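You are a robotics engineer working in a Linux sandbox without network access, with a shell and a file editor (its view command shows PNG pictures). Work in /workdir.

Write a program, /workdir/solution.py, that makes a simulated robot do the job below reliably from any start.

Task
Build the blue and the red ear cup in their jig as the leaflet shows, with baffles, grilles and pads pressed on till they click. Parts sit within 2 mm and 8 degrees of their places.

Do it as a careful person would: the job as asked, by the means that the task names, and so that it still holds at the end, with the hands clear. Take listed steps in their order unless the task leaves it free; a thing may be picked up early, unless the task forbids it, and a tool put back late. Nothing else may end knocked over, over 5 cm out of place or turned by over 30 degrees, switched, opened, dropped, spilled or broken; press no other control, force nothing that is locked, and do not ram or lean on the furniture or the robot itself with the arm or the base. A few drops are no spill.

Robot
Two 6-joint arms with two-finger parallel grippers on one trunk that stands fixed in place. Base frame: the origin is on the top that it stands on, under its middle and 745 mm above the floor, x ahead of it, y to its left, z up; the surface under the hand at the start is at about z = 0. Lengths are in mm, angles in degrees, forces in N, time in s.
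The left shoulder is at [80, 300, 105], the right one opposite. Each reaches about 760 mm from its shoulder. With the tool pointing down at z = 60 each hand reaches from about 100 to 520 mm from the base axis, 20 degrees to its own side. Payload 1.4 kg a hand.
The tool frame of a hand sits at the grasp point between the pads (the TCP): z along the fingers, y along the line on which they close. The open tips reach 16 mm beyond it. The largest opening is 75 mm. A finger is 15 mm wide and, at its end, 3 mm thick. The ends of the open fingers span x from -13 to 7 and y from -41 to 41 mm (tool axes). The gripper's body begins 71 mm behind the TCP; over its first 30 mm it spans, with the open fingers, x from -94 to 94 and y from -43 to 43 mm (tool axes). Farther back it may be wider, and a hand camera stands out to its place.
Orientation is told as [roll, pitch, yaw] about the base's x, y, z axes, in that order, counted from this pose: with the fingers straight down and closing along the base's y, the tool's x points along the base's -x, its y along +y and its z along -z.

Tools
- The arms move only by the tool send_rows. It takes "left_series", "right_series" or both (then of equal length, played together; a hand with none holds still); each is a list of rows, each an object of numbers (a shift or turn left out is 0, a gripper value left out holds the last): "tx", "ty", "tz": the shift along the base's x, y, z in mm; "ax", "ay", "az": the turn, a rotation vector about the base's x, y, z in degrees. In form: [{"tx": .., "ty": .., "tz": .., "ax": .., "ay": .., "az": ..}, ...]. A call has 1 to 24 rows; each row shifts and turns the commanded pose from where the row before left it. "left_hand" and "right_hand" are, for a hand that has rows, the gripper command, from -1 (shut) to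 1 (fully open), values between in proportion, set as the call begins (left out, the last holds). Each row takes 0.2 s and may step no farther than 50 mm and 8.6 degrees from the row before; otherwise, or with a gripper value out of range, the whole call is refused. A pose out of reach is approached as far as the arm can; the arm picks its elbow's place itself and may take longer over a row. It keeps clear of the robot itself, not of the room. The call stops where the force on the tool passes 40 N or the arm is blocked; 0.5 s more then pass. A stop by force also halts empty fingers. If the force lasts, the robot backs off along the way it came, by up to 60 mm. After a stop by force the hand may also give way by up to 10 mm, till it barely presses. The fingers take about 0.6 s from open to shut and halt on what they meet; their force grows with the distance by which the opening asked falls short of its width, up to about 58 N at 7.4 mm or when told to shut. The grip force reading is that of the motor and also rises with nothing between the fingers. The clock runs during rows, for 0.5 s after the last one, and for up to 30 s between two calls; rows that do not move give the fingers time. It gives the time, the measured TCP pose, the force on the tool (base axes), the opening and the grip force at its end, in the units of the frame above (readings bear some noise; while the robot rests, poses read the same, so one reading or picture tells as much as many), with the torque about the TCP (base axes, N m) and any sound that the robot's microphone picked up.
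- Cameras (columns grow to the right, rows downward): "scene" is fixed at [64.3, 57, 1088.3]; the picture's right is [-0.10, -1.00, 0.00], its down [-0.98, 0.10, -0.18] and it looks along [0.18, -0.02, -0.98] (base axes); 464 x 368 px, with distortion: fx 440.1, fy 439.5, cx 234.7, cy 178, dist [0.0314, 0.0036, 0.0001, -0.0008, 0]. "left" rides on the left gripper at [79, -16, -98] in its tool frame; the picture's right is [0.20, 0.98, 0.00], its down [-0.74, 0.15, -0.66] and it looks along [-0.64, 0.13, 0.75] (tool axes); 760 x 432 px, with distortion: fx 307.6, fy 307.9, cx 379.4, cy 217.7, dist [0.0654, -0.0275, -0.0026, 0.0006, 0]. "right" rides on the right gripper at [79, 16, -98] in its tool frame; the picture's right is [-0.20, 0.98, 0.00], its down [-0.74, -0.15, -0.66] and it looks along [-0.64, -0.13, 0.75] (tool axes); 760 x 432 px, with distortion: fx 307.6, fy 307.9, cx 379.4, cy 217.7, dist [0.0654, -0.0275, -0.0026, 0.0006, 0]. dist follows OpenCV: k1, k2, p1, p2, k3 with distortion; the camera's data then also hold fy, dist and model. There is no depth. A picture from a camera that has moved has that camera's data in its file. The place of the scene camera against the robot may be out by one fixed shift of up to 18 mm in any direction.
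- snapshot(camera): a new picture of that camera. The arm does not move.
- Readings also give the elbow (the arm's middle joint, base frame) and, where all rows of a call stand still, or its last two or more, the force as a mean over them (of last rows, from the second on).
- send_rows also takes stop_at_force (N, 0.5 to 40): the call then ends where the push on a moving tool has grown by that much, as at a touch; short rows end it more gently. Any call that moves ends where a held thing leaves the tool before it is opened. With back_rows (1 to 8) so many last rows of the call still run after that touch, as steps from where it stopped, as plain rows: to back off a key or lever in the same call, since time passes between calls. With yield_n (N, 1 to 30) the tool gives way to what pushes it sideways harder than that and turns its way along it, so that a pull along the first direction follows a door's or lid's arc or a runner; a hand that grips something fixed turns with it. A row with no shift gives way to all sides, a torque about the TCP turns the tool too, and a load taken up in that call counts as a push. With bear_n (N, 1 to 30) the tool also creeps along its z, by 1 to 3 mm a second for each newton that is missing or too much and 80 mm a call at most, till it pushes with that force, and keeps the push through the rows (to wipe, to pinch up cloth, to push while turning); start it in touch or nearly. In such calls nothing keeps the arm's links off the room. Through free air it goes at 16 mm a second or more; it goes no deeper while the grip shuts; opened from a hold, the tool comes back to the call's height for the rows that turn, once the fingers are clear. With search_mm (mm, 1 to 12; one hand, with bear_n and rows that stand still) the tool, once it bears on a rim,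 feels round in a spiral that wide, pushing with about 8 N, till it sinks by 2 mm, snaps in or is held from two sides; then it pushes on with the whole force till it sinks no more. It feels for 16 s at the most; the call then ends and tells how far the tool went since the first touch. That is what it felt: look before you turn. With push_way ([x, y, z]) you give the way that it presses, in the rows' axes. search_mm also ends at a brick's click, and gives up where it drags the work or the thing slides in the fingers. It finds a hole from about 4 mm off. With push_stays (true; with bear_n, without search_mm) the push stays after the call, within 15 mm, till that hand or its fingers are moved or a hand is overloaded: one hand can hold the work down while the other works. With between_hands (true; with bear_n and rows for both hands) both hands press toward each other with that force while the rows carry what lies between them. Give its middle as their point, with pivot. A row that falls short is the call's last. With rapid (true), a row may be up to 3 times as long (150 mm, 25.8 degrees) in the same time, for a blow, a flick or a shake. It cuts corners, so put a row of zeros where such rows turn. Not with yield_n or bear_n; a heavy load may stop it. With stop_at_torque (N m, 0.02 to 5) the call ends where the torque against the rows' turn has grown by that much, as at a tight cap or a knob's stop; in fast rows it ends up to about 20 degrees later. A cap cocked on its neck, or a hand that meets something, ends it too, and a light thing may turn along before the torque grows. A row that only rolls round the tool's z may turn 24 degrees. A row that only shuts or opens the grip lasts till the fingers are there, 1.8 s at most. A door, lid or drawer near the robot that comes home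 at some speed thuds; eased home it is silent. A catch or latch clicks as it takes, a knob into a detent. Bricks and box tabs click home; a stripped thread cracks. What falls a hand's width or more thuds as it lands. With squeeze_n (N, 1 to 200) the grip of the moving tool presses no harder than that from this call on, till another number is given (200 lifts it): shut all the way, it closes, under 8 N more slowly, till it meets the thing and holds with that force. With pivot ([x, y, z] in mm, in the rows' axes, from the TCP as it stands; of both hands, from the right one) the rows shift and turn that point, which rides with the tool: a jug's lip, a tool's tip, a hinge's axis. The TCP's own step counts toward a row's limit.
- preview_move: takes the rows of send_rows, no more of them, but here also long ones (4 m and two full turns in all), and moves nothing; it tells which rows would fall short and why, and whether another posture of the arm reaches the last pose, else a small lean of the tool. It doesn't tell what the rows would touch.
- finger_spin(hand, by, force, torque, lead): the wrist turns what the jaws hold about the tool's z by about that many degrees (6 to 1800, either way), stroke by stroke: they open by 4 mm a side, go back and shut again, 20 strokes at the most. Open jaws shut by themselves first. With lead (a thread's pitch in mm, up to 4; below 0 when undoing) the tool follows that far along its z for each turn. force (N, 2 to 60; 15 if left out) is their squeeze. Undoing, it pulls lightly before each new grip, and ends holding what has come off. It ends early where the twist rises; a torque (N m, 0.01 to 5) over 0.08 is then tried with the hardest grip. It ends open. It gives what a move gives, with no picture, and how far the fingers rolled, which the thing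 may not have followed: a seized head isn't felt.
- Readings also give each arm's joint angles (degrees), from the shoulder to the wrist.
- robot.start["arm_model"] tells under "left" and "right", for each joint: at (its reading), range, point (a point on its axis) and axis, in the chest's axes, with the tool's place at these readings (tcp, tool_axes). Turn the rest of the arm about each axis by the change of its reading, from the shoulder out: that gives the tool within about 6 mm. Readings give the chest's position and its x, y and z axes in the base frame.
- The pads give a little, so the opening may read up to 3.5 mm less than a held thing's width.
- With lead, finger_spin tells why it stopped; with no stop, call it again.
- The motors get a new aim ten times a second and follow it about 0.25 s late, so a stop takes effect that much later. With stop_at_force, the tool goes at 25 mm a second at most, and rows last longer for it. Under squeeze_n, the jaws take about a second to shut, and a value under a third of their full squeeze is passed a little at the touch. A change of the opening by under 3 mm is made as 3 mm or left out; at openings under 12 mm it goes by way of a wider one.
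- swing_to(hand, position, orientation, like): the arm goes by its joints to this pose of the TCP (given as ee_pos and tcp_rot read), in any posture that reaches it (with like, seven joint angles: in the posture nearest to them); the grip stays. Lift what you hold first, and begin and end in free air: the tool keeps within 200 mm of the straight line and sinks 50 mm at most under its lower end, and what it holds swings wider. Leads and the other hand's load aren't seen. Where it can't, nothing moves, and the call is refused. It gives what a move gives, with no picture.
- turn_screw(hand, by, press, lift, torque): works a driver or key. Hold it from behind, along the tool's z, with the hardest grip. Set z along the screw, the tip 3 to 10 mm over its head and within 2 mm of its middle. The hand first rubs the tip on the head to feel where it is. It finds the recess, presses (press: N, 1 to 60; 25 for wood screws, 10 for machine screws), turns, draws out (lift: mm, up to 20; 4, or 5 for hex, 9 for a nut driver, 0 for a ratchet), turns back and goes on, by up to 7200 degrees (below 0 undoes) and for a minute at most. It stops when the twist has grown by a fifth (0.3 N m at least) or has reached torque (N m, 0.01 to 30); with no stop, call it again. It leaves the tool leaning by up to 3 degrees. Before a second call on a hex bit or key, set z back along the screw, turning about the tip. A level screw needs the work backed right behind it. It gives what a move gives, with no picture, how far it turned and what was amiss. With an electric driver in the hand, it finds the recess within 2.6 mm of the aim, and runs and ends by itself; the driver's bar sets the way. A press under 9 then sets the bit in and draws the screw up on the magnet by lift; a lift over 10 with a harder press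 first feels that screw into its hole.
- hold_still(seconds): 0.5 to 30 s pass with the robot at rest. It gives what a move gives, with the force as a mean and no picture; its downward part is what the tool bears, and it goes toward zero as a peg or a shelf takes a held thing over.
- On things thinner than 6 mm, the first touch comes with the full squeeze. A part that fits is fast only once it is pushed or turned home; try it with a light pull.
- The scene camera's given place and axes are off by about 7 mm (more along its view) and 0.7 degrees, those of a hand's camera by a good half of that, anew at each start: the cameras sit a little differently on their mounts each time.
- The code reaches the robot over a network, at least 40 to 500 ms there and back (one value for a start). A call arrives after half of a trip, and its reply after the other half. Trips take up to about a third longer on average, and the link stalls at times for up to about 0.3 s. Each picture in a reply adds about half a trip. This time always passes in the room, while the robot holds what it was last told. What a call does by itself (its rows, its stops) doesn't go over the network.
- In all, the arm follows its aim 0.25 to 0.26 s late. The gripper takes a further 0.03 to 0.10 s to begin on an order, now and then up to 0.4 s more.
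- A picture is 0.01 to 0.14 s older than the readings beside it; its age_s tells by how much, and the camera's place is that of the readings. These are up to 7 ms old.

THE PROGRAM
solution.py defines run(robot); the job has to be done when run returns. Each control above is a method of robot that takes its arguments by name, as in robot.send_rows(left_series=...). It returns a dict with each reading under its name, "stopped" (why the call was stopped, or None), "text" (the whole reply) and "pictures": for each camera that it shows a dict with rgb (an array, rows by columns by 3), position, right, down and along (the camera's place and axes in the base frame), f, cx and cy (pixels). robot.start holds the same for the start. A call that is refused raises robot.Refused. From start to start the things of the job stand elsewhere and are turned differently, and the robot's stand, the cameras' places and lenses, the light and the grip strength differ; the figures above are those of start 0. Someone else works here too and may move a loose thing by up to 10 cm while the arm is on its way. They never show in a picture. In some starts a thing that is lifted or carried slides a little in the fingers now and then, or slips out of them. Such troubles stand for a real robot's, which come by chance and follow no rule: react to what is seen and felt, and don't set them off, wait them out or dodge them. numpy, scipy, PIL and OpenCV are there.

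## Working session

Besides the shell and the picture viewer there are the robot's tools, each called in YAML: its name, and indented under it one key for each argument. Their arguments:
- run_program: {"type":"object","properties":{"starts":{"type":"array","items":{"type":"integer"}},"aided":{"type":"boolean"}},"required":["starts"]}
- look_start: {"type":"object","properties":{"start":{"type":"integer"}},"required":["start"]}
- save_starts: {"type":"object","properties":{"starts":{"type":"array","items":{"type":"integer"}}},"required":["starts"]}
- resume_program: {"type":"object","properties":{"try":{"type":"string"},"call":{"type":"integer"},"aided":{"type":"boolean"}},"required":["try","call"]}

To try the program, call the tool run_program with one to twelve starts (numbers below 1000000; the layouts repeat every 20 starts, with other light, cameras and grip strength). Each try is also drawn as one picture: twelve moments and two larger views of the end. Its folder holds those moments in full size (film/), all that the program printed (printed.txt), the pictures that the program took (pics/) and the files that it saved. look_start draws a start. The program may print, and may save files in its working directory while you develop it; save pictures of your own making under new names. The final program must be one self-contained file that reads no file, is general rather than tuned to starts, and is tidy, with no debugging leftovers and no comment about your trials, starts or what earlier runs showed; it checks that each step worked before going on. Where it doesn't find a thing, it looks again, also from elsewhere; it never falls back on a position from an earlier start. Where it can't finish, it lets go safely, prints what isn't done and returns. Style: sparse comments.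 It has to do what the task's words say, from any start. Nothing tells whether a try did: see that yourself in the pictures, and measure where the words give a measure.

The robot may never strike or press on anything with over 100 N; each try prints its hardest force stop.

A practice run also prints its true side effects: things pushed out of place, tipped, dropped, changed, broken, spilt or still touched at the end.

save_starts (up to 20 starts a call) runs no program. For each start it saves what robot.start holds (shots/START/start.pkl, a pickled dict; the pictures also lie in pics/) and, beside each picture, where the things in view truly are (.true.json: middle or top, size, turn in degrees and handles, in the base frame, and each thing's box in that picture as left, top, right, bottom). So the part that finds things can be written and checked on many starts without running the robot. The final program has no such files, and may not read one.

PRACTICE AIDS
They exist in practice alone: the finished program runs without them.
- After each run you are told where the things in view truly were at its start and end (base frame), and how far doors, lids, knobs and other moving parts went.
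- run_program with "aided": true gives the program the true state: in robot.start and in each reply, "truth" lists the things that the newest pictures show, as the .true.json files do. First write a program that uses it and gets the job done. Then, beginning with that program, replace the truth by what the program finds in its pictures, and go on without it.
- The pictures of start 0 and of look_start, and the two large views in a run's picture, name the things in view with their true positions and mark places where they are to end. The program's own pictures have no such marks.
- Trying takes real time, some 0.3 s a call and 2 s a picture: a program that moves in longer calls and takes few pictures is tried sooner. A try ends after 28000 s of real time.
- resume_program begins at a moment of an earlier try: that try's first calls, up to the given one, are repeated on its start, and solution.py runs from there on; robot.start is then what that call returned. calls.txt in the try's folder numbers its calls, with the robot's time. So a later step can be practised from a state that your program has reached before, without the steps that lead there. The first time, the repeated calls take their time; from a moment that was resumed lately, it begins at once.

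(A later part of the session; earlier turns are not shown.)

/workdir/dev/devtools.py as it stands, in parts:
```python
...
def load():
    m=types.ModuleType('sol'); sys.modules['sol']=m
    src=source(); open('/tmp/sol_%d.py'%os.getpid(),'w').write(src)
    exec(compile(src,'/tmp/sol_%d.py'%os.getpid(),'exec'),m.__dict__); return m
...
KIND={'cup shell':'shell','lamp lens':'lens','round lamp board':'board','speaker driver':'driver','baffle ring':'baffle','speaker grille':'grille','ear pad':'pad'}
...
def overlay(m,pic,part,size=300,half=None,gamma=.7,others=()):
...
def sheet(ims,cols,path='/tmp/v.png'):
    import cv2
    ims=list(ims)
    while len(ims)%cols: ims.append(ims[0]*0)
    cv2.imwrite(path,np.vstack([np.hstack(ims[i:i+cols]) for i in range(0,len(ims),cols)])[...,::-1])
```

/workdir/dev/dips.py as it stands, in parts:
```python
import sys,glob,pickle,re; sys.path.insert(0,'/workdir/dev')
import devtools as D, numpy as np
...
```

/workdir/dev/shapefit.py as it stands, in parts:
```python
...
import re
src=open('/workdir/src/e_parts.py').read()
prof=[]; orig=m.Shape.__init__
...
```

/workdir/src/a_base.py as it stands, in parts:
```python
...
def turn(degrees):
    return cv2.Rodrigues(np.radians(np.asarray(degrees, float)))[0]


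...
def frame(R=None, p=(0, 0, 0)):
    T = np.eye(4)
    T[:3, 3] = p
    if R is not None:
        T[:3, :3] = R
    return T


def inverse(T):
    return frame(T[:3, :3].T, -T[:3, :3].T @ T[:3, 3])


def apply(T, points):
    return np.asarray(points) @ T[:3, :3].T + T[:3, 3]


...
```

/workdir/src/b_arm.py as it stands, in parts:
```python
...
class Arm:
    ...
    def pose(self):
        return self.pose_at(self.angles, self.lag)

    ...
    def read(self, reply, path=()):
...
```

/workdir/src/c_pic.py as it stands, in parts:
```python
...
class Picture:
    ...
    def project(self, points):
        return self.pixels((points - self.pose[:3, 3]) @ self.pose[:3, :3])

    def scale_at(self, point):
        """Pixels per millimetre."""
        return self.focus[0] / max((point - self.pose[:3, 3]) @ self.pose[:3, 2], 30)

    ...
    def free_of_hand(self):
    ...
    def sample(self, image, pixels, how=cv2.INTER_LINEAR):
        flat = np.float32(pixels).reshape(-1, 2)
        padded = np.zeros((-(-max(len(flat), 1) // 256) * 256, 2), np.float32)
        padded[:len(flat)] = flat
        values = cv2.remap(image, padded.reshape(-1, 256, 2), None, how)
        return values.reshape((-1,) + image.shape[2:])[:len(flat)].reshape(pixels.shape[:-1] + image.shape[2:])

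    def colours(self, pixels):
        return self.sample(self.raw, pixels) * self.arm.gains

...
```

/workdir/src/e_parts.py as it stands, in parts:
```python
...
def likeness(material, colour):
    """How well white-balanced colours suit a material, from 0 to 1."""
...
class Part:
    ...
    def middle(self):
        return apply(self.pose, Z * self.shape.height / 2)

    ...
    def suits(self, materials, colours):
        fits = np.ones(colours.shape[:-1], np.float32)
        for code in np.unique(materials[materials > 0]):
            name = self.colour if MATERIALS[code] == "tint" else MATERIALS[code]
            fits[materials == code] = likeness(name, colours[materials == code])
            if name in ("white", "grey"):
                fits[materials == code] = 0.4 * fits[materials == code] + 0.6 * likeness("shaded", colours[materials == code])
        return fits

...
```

View /tmp/v.png

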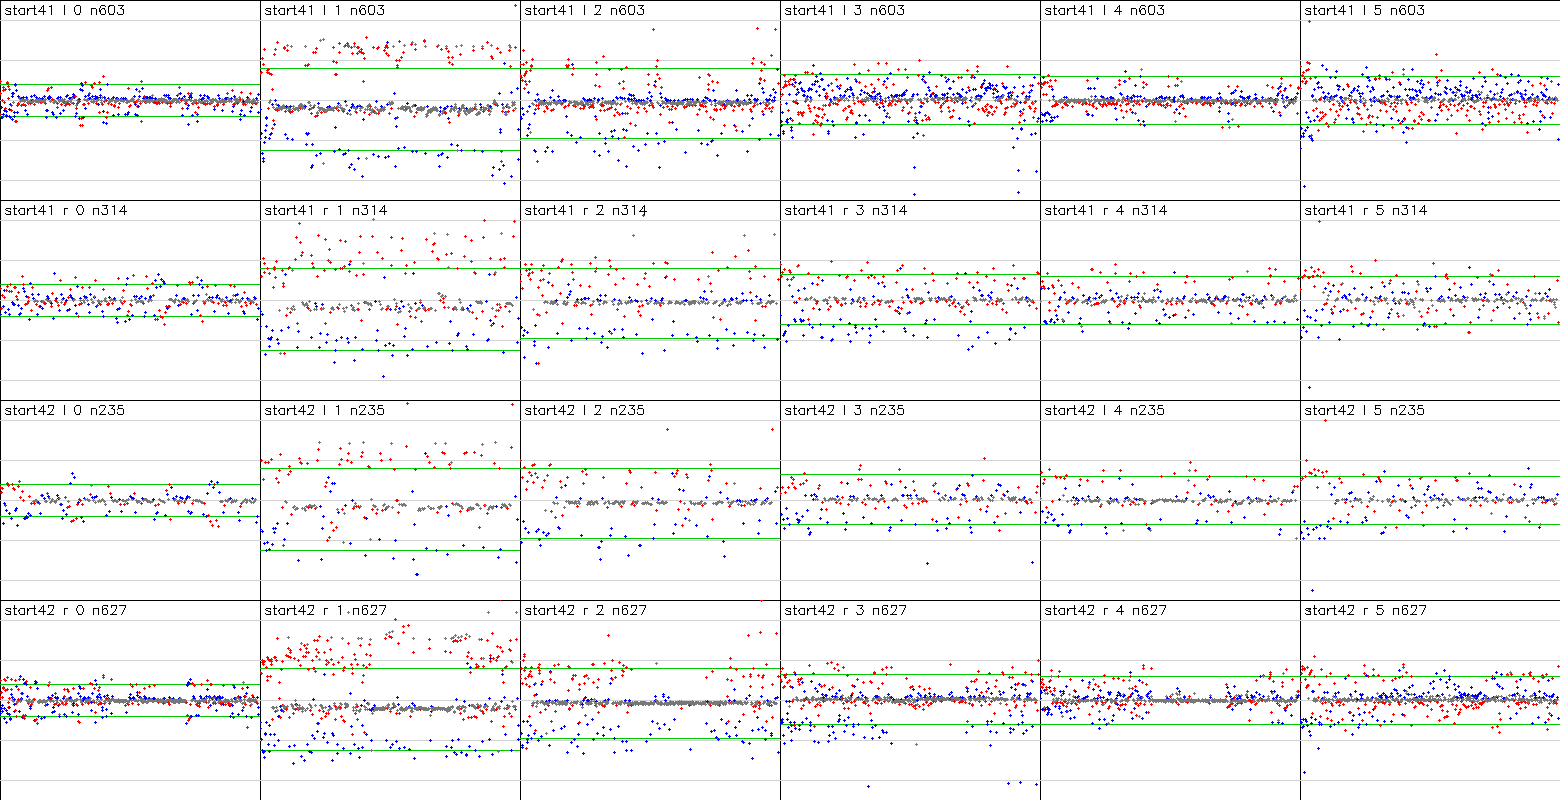

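```bash
cd /workdir; ls runs/025_start44/pics | grep png | sort -n | wc -l; grep -c snapshot runs/025_start44/calls.txt; ls runs/025_start44/pics | grep png | sort -n | head -8 | tr '\n' ' '; grep snapshot runs/025_start44/calls.txt | head -5 | tr '\n' ';';  ls runs/025_start44/pics | grep png | sort -n | tail -3 | tr '\n' ' '; grep snapshot runs/025_start44/calls.txt | tail -3 | tr '\n' ';'
```

```text
194
191
000_left.png 000_right.png 000_scene.png 008_left.png 012_left.png 015_left.png 019_left.png 022_left.png 7 9.2 s snapshot;10 12.1 s snapshot;13 14.7 s snapshot;16 17.3 s snapshot;19 21.5 s snapshot;1040_left.png 1045_left.png 1048_left.png 980 1223.8 s snapshot;985 1229.6 s snapshot;988 1233.7 s snapshot;
```

```bash
cd /workdir; python - <<'E'
p='dev/zp.py'; s=open(p).read()
s=s.replace("calls=[l.split()[0] for l in open(run+'/calls.txt') if 'snapshot' in l]","F=sorted(glob.glob(run+'/pics/*.png'),key=lambda f:int(os.path.basename(f).split('_')[0]))[3:]").replace("f=glob.glob(f'{run}/pics/{int(calls[int(a)]):03d}_*.png')[0]","f=F[int(a)]")
open(p,'w').write(s)
E
DY=-30 O=/tmp/a.png python dev/zp.py 025_start44 88 90 91 92; DY=-30 O=/tmp/b.png python dev/zp.py 025_start43 154 156 159 160; python -c "
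import cv2,numpy as np; cv2.imwrite('/tmp/v.png',np.vstack([cv2.imread('/tmp/a.png'),cv2.imread('/tmp/b.png')]))"
```

```text
(no output)
```

View /tmp/v.png

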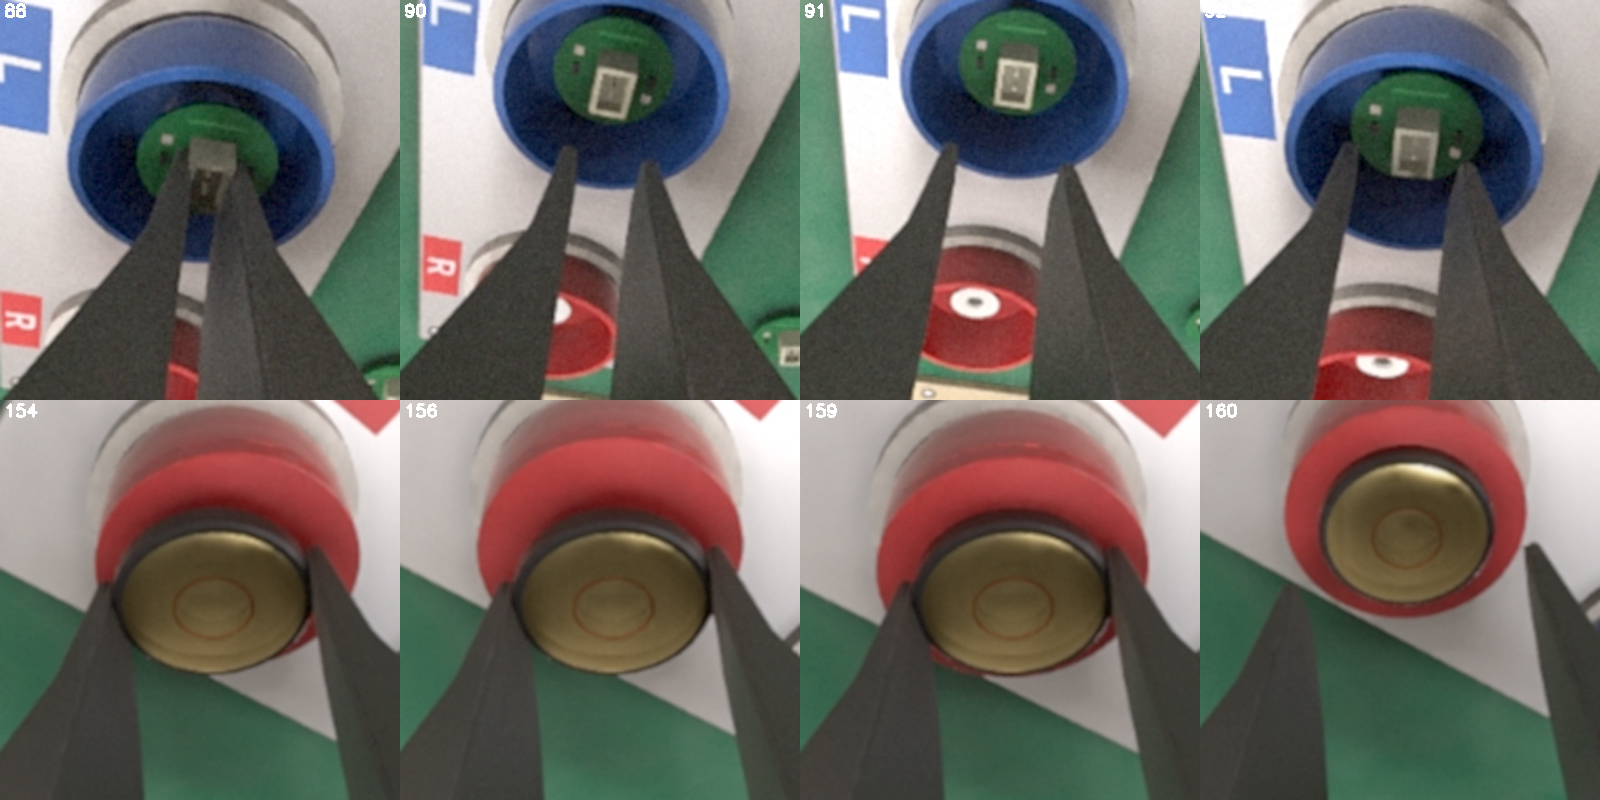

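```bash
cd /workdir; cat > dev/mkpics.py <<'E'
"""collects close pictures of each kind with the fitted pose and the truth into /tmp/lib_KIND.pkl"""
import sys,glob,pickle,os; sys.path.insert(0,'/workdir/dev')
import devtools as D, numpy as np
m=D.load()
for run in sys.argv[1:]:
  for path in sorted(glob.glob(f'/workdir/runs/*{run}*/data.pkl')):
    d=pickle.load(open(path,'rb')); name=path.split('/')[-2]; best={}
    for i,k,c,T,a in d['sights']:
        if a>best.get((i,k),(0,))[0]: best[i,k]=(a,c,T)
    for kind in m.SHAPES:
        L=[]
        for (i,k),(a,c,T) in best.items():
            if k!=kind or not d['truths'][i]: continue
            p=d['pics'][i]; pose=p.pose@T; ts=[t for t in d['truths'][i] if D.KIND.get(t['name'])==k]
            if not ts: continue
            t=min(ts,key=lambda t:np.linalg.norm(t['centre']-pose[:3,3]))
            if np.linalg.norm(t['centre']-m.apply(pose,[0,0,m.SHAPES[k].height/2]))>6 or np.linalg.norm((pose-p.tool)[:2,3])>20: continue
            held=p.gap<m.GRIPS[k][0]+2 or (k=='board' and p.gap<13.5)
            cup=np.linalg.norm(np.abs(m.apply(m.inverse(d['bench'].jig),pose[:3,3]))[:2]-[0,52])<8 and pose[2,3]<45
            L.append(dict(run=name,i=i,pic=p,pose=pose,colour=c,t=t,held=held,cup=cup,jig=d['bench'].jig))
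        keep=[e for j,e in enumerate(L) if not e['held'] or j%4==0]
        os.makedirs('/workdir/lib',exist_ok=True); pickle.dump(keep,open(f'/workdir/lib/{kind}_{name}.pkl','wb'))
E
python dev/mkpics.py 020_ 025_; du -sh lib; cat > dev/libfit.py <<'E'
"""libfit.py kind [filter]: refits from the true pose"""
import sys,glob,pickle,os; sys.path.insert(0,'/workdir/dev')
import devtools as D, numpy as np, cv2
np.set_printoptions(precision=1,suppress=True,linewidth=200)
m=D.load(); kind=sys.argv[1]; f=sys.argv[2] if len(sys.argv)>2 else 'True'; ims=[]; R={}
for path in sorted(glob.glob(f'/workdir/lib/{kind}_*.pkl')):
    for e in pickle.load(open(path,'rb')):
        if not eval(f,dict(e)): continue
        p,t=e['pic'],e['t']; p.free=p.free_of_hand(); part=m.Part(kind,e['colour'],e['pose']); others=[]
        if t['tilt']<3: part.pose=m.frame(m.turn([0,0,t['yaw']]),part.middle-[0,0,part.shape.height/2])
        if e['cup'] and kind in('lens','board'): others=[m.Part('shell','blue',e['jig']@m.frame(p=(0,52*np.sign(m.apply(m.inverse(e['jig']),part.middle)[1]),.6)))]
        part.fit([p],(3,2,1,.7),[2,2,2,3,3,6],others,.01)
        dy=(np.degrees(np.arctan2(part.pose[1,0],part.pose[0,0]))-t['yaw']+90)%180-90
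        R.setdefault((e['held'],e['cup']),[]).append([part.agreement,abs(part.tilt-t['tilt']),dy,part.middle[2]-t['centre'][2]])
        im=D.overlay(m,p,part,260,others=others); cv2.putText(im,f"{e['run'][-2:]}:{e['i']} {part.agreement:.2f} y{dy:.0f}",(4,16),0,.5,(255,255,255),2); ims.append((part.agreement,im))
for k,v in sorted(R.items()):
    v=np.array(v); print('held,cup',tuple(map(int,k)),len(v),'agr min %.2f mean %.2f'%(v[:,0].min(),v[:,0].mean()),'tilt err %.1f max %.1f'%(v[:,1].mean(),v[:,1].max()),'yaw rms %.1f max %.1f'%(np.sqrt((v[:,2]**2).mean()),np.abs(v[:,2]).max()),'dz %.1f+-%.1f'%(v[:,3].mean(),v[:,3].std()))
D.sheet([i for a,i in sorted(ims,key=lambda a:a[0])[:int(os.environ.get('N',12))]],6)
E
python dev/libfit.py driver; cp /tmp/v.png /tmp/a.png; python dev/libfit.py board >/dev/null;  python dev/libfit.py board; python dev/libfit.py board "not held" > /dev/null; python -c "
import cv2,numpy as np; cv2.imwrite('/tmp/v.png',np.vstack([cv2.imread('/tmp/a.png'),cv2.imread('/tmp/v.png')]))"
```

```text
506M	lib
held,cup (0, 0) 50 agr min 0.59 mean 0.74 tilt err 0.4 max 1.1 yaw rms 0.0 max 0.0 dz -0.3+-0.8
held,cup (0, 1) 7 agr min 0.36 mean 0.56 tilt err 0.6 max 0.9 yaw rms 0.0 max 0.0 dz -0.7+-0.2
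held,cup (1, 0) 13 agr min 0.32 mean 0.64 tilt err 0.6 max 1.7 yaw rms 45.8 max 66.0 dz -0.3+-1.3
held,cup (1, 1) 47 agr min 0.34 mean 0.59 tilt err 0.6 max 5.6 yaw rms 25.0 max 63.7 dz -0.5+-0.5
held,cup (0, 0) 19 agr min 0.63 mean 0.74 tilt err 1.1 max 2.2 yaw rms 1.7 max 2.8 dz 1.5+-0.7
held,cup (0, 1) 8 agr min 0.49 mean 0.67 tilt err 1.4 max 2.8 yaw rms 1.3 max 2.4 dz 1.4+-0.3
held,cup (1, 0) 4 agr min 0.64 mean 0.66 tilt err 0.9 max 1.7 yaw rms 0.9 max 1.3 dz 0.8+-0.7
held,cup (1, 1) 18 agr min 0.35 mean 0.54 tilt err 2.3 max 5.9 yaw rms 0.8 max 2.0 dz 0.0+-1.6
```

View /tmp/v.png

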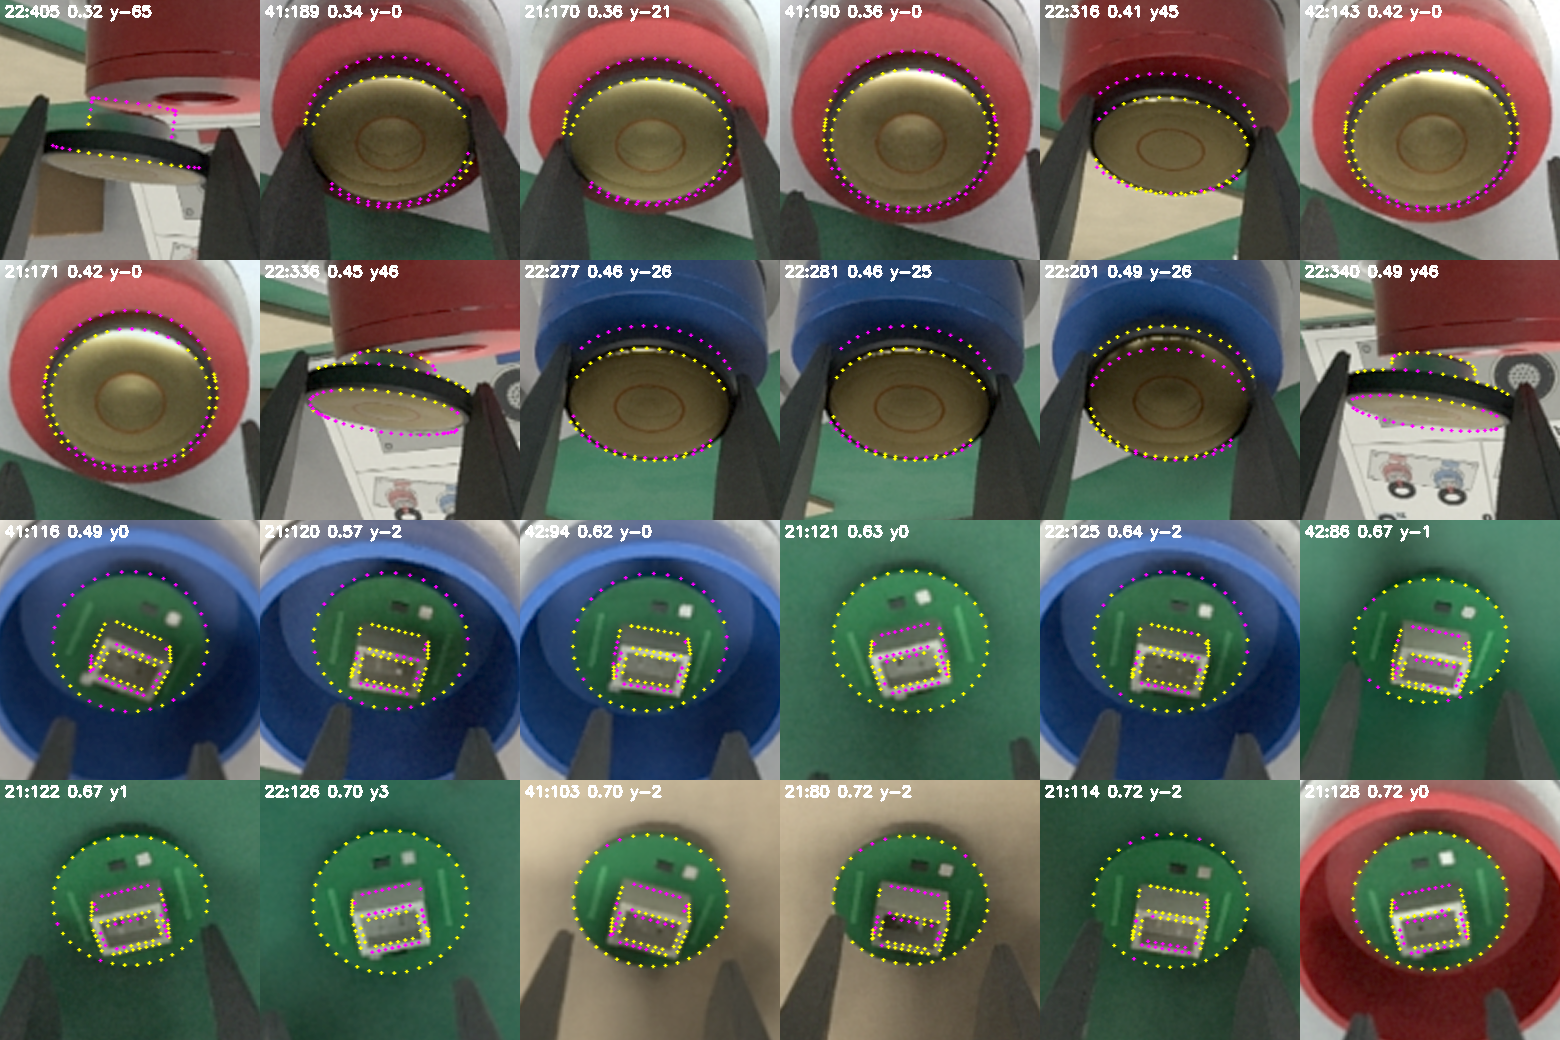

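```bash
cd /workdir; python - <<'E'
p='src/e_parts.py'; s=open(p).read()
s=s.replace('''            fits[materials == code] = likeness(name, colours[materials == code])
            if name in ("white", "grey"):
                fits[materials == code] = 0.4 * fits[materials == code] + 0.6 * likeness("shaded", colours[materials == code])
''','''            seen = colours[materials == code]
            at_least = 0.6 * likeness("shaded", seen) if name in ("white", "grey") else 0.3 * (self.kind == "driver")
            fits[materials == code] = at_least + (1 - at_least) * likeness(name, seen)
''')
open(p,'w').write(s)
E
python dev/libfit.py driver; cat > dev/boardfit.py <<'E'
import sys,glob,pickle,os; sys.path.insert(0,'/workdir/dev')
import devtools as D, numpy as np, cv2
np.set_printoptions(precision=2,suppress=True,linewidth=200)
m=D.load(); E=[e for f in sorted(glob.glob('/workdir/lib/board_*.pkl')) for e in pickle.load(open(f,'rb')) if not e['held'] and e['t']['tilt']==0]
ims=[]
for e in sorted(E,key=lambda e:-e['pic'].scale_at(e['pose'][:3,3]))[:4]:
    p=e['pic']; c=p.project(m.apply(e['pose'],[0,0,8])); k=4.2; im=cv2.warpAffine(p.raw,np.array([[k,0,200-k*c[0]],[0,k,200-k*c[1]]]),(400,400),flags=cv2.INTER_CUBIC); ims.append(((im/255.)**.7*255).astype(np.uint8))
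# the top view, rectified at several heights and averaged
for z in (6,7,13.5,14.5):
    acc=0; g=np.stack(np.broadcast_arrays((np.arange(400)[:,None]-199.5)/11,(np.arange(400)-199.5)/11,z),-1)
    for e in E:
        p=e['pic']; T=m.frame(m.turn([0,0,e['t']['yaw']]),e['pose'][:3,3]); acc=acc+np.float32(p.sample(p.raw,p.project(m.apply(T,g)),cv2.INTER_CUBIC))
    im=((acc/len(E)/255)**.7*255).astype(np.uint8); im[::55,::5]=255; im[::5,::55]=255; ims.append(im)
D.sheet(ims,4)
E
python dev/boardfit.py
```

```text
held,cup (0, 0) 50 agr min 0.63 mean 0.81 tilt err 0.4 max 1.0 yaw rms 0.0 max 0.0 dz -0.3+-0.8
held,cup (0, 1) 7 agr min 0.81 mean 0.91 tilt err 0.6 max 0.8 yaw rms 0.0 max 0.0 dz -0.7+-0.2
held,cup (1, 0) 13 agr min 0.50 mean 0.85 tilt err 0.6 max 1.0 yaw rms 46.0 max 66.1 dz -0.3+-1.1
held,cup (1, 1) 47 agr min 0.71 mean 0.84 tilt err 0.5 max 5.9 yaw rms 25.0 max 63.7 dz -0.5+-0.4
```

View /tmp/v.png

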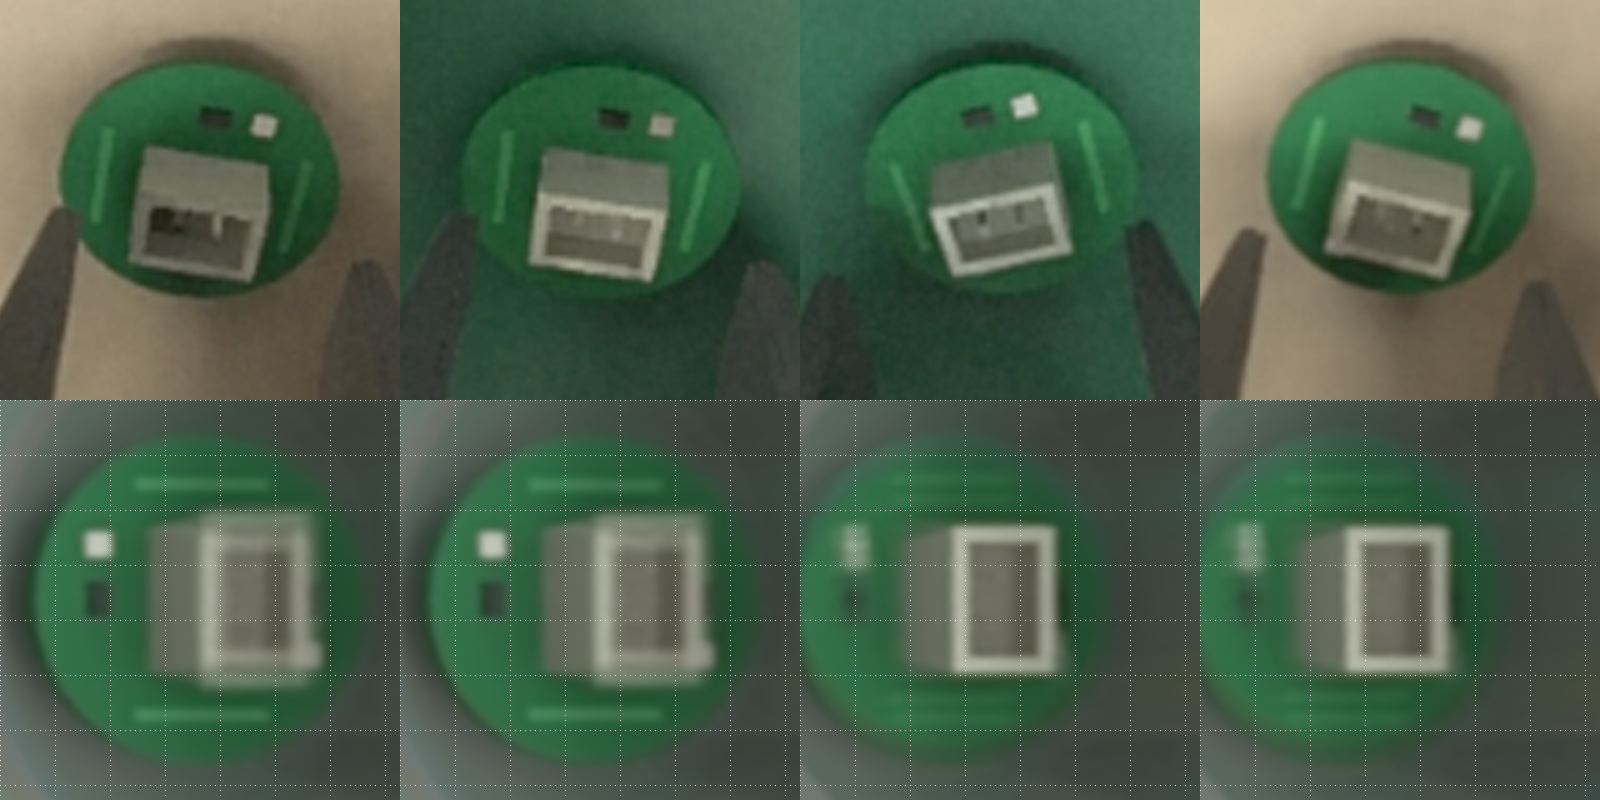

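```bash
cd /workdir; for b in "6.6, 4.6, (6.0, 14.0), 1.3" "6.7, 4.7, (6.0, 14.0), 1.4" "6.8, 4.75, (6.0, 13.6), 1.4"; do sed -i -E "s/block=\(.*\)\),$/block=($b)),/" src/e_parts.py; echo $b; python dev/libfit.py board; done; for k in lens grille pad baffle shell; do echo $k; python dev/libfit.py $k; N=6 python dev/libfit.py $k >/dev/null; cp /tmp/v.png /tmp/k_$k.png; done;  python -c "
import cv2,numpy as np; cv2.imwrite('/tmp/v.png',np.vstack([cv2.imread(f'/tmp/k_{k}.png') for k in ('lens','grille','pad','shell')]))"
```

```text
6.6, 4.6, (6.0, 14.0), 1.3
held,cup (0, 0) 19 agr min 0.75 mean 0.91 tilt err 0.3 max 0.8 yaw rms 0.6 max 1.4 dz 1.2+-0.7
held,cup (0, 1) 8 agr min 0.71 mean 0.85 tilt err 0.7 max 1.4 yaw rms 0.5 max 1.0 dz 0.8+-0.3
held,cup (1, 0) 4 agr min 0.73 mean 0.81 tilt err 0.6 max 1.0 yaw rms 0.7 max 1.3 dz 0.8+-0.5
held,cup (1, 1) 18 agr min 0.46 mean 0.70 tilt err 1.9 max 5.5 yaw rms 0.7 max 1.4 dz 0.0+-1.0
6.7, 4.7, (6.0, 14.0), 1.4
held,cup (0, 0) 19 agr min 0.80 mean 0.93 tilt err 0.4 max 0.9 yaw rms 0.4 max 1.1 dz 0.8+-0.6
held,cup (0, 1) 8 agr min 0.71 mean 0.86 tilt err 0.6 max 1.0 yaw rms 0.6 max 0.8 dz 0.4+-0.3
held,cup (1, 0) 4 agr min 0.71 mean 0.81 tilt err 0.6 max 1.0 yaw rms 0.6 max 1.0 dz 0.6+-0.5
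held,cup (1, 1) 18 agr min 0.49 mean 0.70 tilt err 1.9 max 5.5 yaw rms 0.7 max 1.6 dz -0.1+-0.9
6.8, 4.75, (6.0, 13.6), 1.4
held,cup (0, 0) 19 agr min 0.82 mean 0.93 tilt err 0.9 max 1.6 yaw rms 0.5 max 1.0 dz 0.7+-0.6
held,cup (0, 1) 8 agr min 0.70 mean 0.85 tilt err 1.3 max 1.8 yaw rms 0.6 max 1.0 dz 0.4+-0.2
held,cup (1, 0) 4 agr min 0.54 mean 0.79 tilt err 0.8 max 1.5 yaw rms 0.6 max 1.2 dz 0.5+-0.6
held,cup (1, 1) 18 agr min 0.46 mean 0.69 tilt err 2.2 max 5.5 yaw rms 0.5 max 1.0 dz 0.1+-1.0
lens
held,cup (0, 0) 17 agr min 0.69 mean 0.78 tilt err 0.7 max 1.6 yaw rms 0.0 max 0.0 dz 1.1+-0.6
held,cup (0, 1) 8 agr min 0.37 mean 0.49 tilt err 3.9 max 26.7 yaw rms 9.0 max 25.5 dz 0.7+-1.4
held,cup (1, 0) 1 agr min 0.61 mean 0.61 tilt err 0.2 max 0.2 yaw rms 0.0 max 0.0 dz 0.1+-0.0
held,cup (1, 1) 22 agr min 0.40 mean 0.58 tilt err 1.8 max 4.9 yaw rms 18.9 max 53.0 dz -0.9+-1.1
grille
held,cup (0, 0) 15 agr min 0.57 mean 0.66 tilt err 1.2 max 2.7 yaw rms 0.0 max 0.0 dz -1.5+-0.8
held,cup (0, 1) 9 agr min 0.57 mean 0.66 tilt err 2.2 max 7.5 yaw rms 41.6 max 88.6 dz -0.3+-1.0
held,cup (1, 0) 15 agr min 0.60 mean 0.93 tilt err 0.4 max 0.9 yaw rms 22.8 max 88.1 dz 0.2+-0.7
held,cup (1, 1) 16 agr min 0.62 mean 0.85 tilt err 0.9 max 6.3 yaw rms 57.6 max 89.3 dz 0.2+-0.5
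pad
held,cup (0, 0) 12 agr min 0.69 mean 0.83 tilt err 1.4 max 1.8 yaw rms 34.4 max 60.5 dz -0.0+-0.8
held,cup (0, 1) 6 agr min 0.79 mean 0.83 tilt err 0.6 max 1.2 yaw rms 0.0 max 0.0 dz -0.3+-0.4
held,cup (1, 0) 6 agr min 0.72 mean 0.79 tilt err 0.3 max 0.5 yaw rms 0.0 max 0.0 dz -0.1+-0.3
held,cup (1, 1) 3 agr min 0.70 mean 0.82 tilt err 0.8 max 1.1 yaw rms 0.0 max 0.0 dz -0.4+-0.8
baffle
held,cup (0, 0) 16 agr min 0.81 mean 0.87 tilt err 1.3 max 1.6 yaw rms 0.0 max 0.0 dz -0.2+-0.9
held,cup (0, 1) 8 agr min 0.80 mean 0.87 tilt err 1.5 max 1.9 yaw rms 0.0 max 0.0 dz -0.3+-0.2
held,cup (1, 0) 2 agr min 0.87 mean 0.91 tilt err 1.6 max 1.7 yaw rms 0.0 max 0.0 dz -0.2+-0.1
held,cup (1, 1) 15 agr min 0.79 mean 0.90 tilt err 0.9 max 1.7 yaw rms 0.0 max 0.0 dz -0.6+-0.7
shell
held,cup (0, 0) 16 agr min 0.72 mean 0.88 tilt err 0.6 max 1.0 yaw rms 0.0 max 0.0 dz 0.5+-0.5
held,cup (0, 1) 21 agr min 0.03 mean 0.40 tilt err 0.6 max 1.3 yaw rms 0.0 max 0.0 dz 0.7+-0.7
held,cup (1, 1) 161 agr min 0.08 mean 0.41 tilt err 0.8 max 7.7 yaw rms 5.4 max 67.9 dz 0.7+-1.0
```

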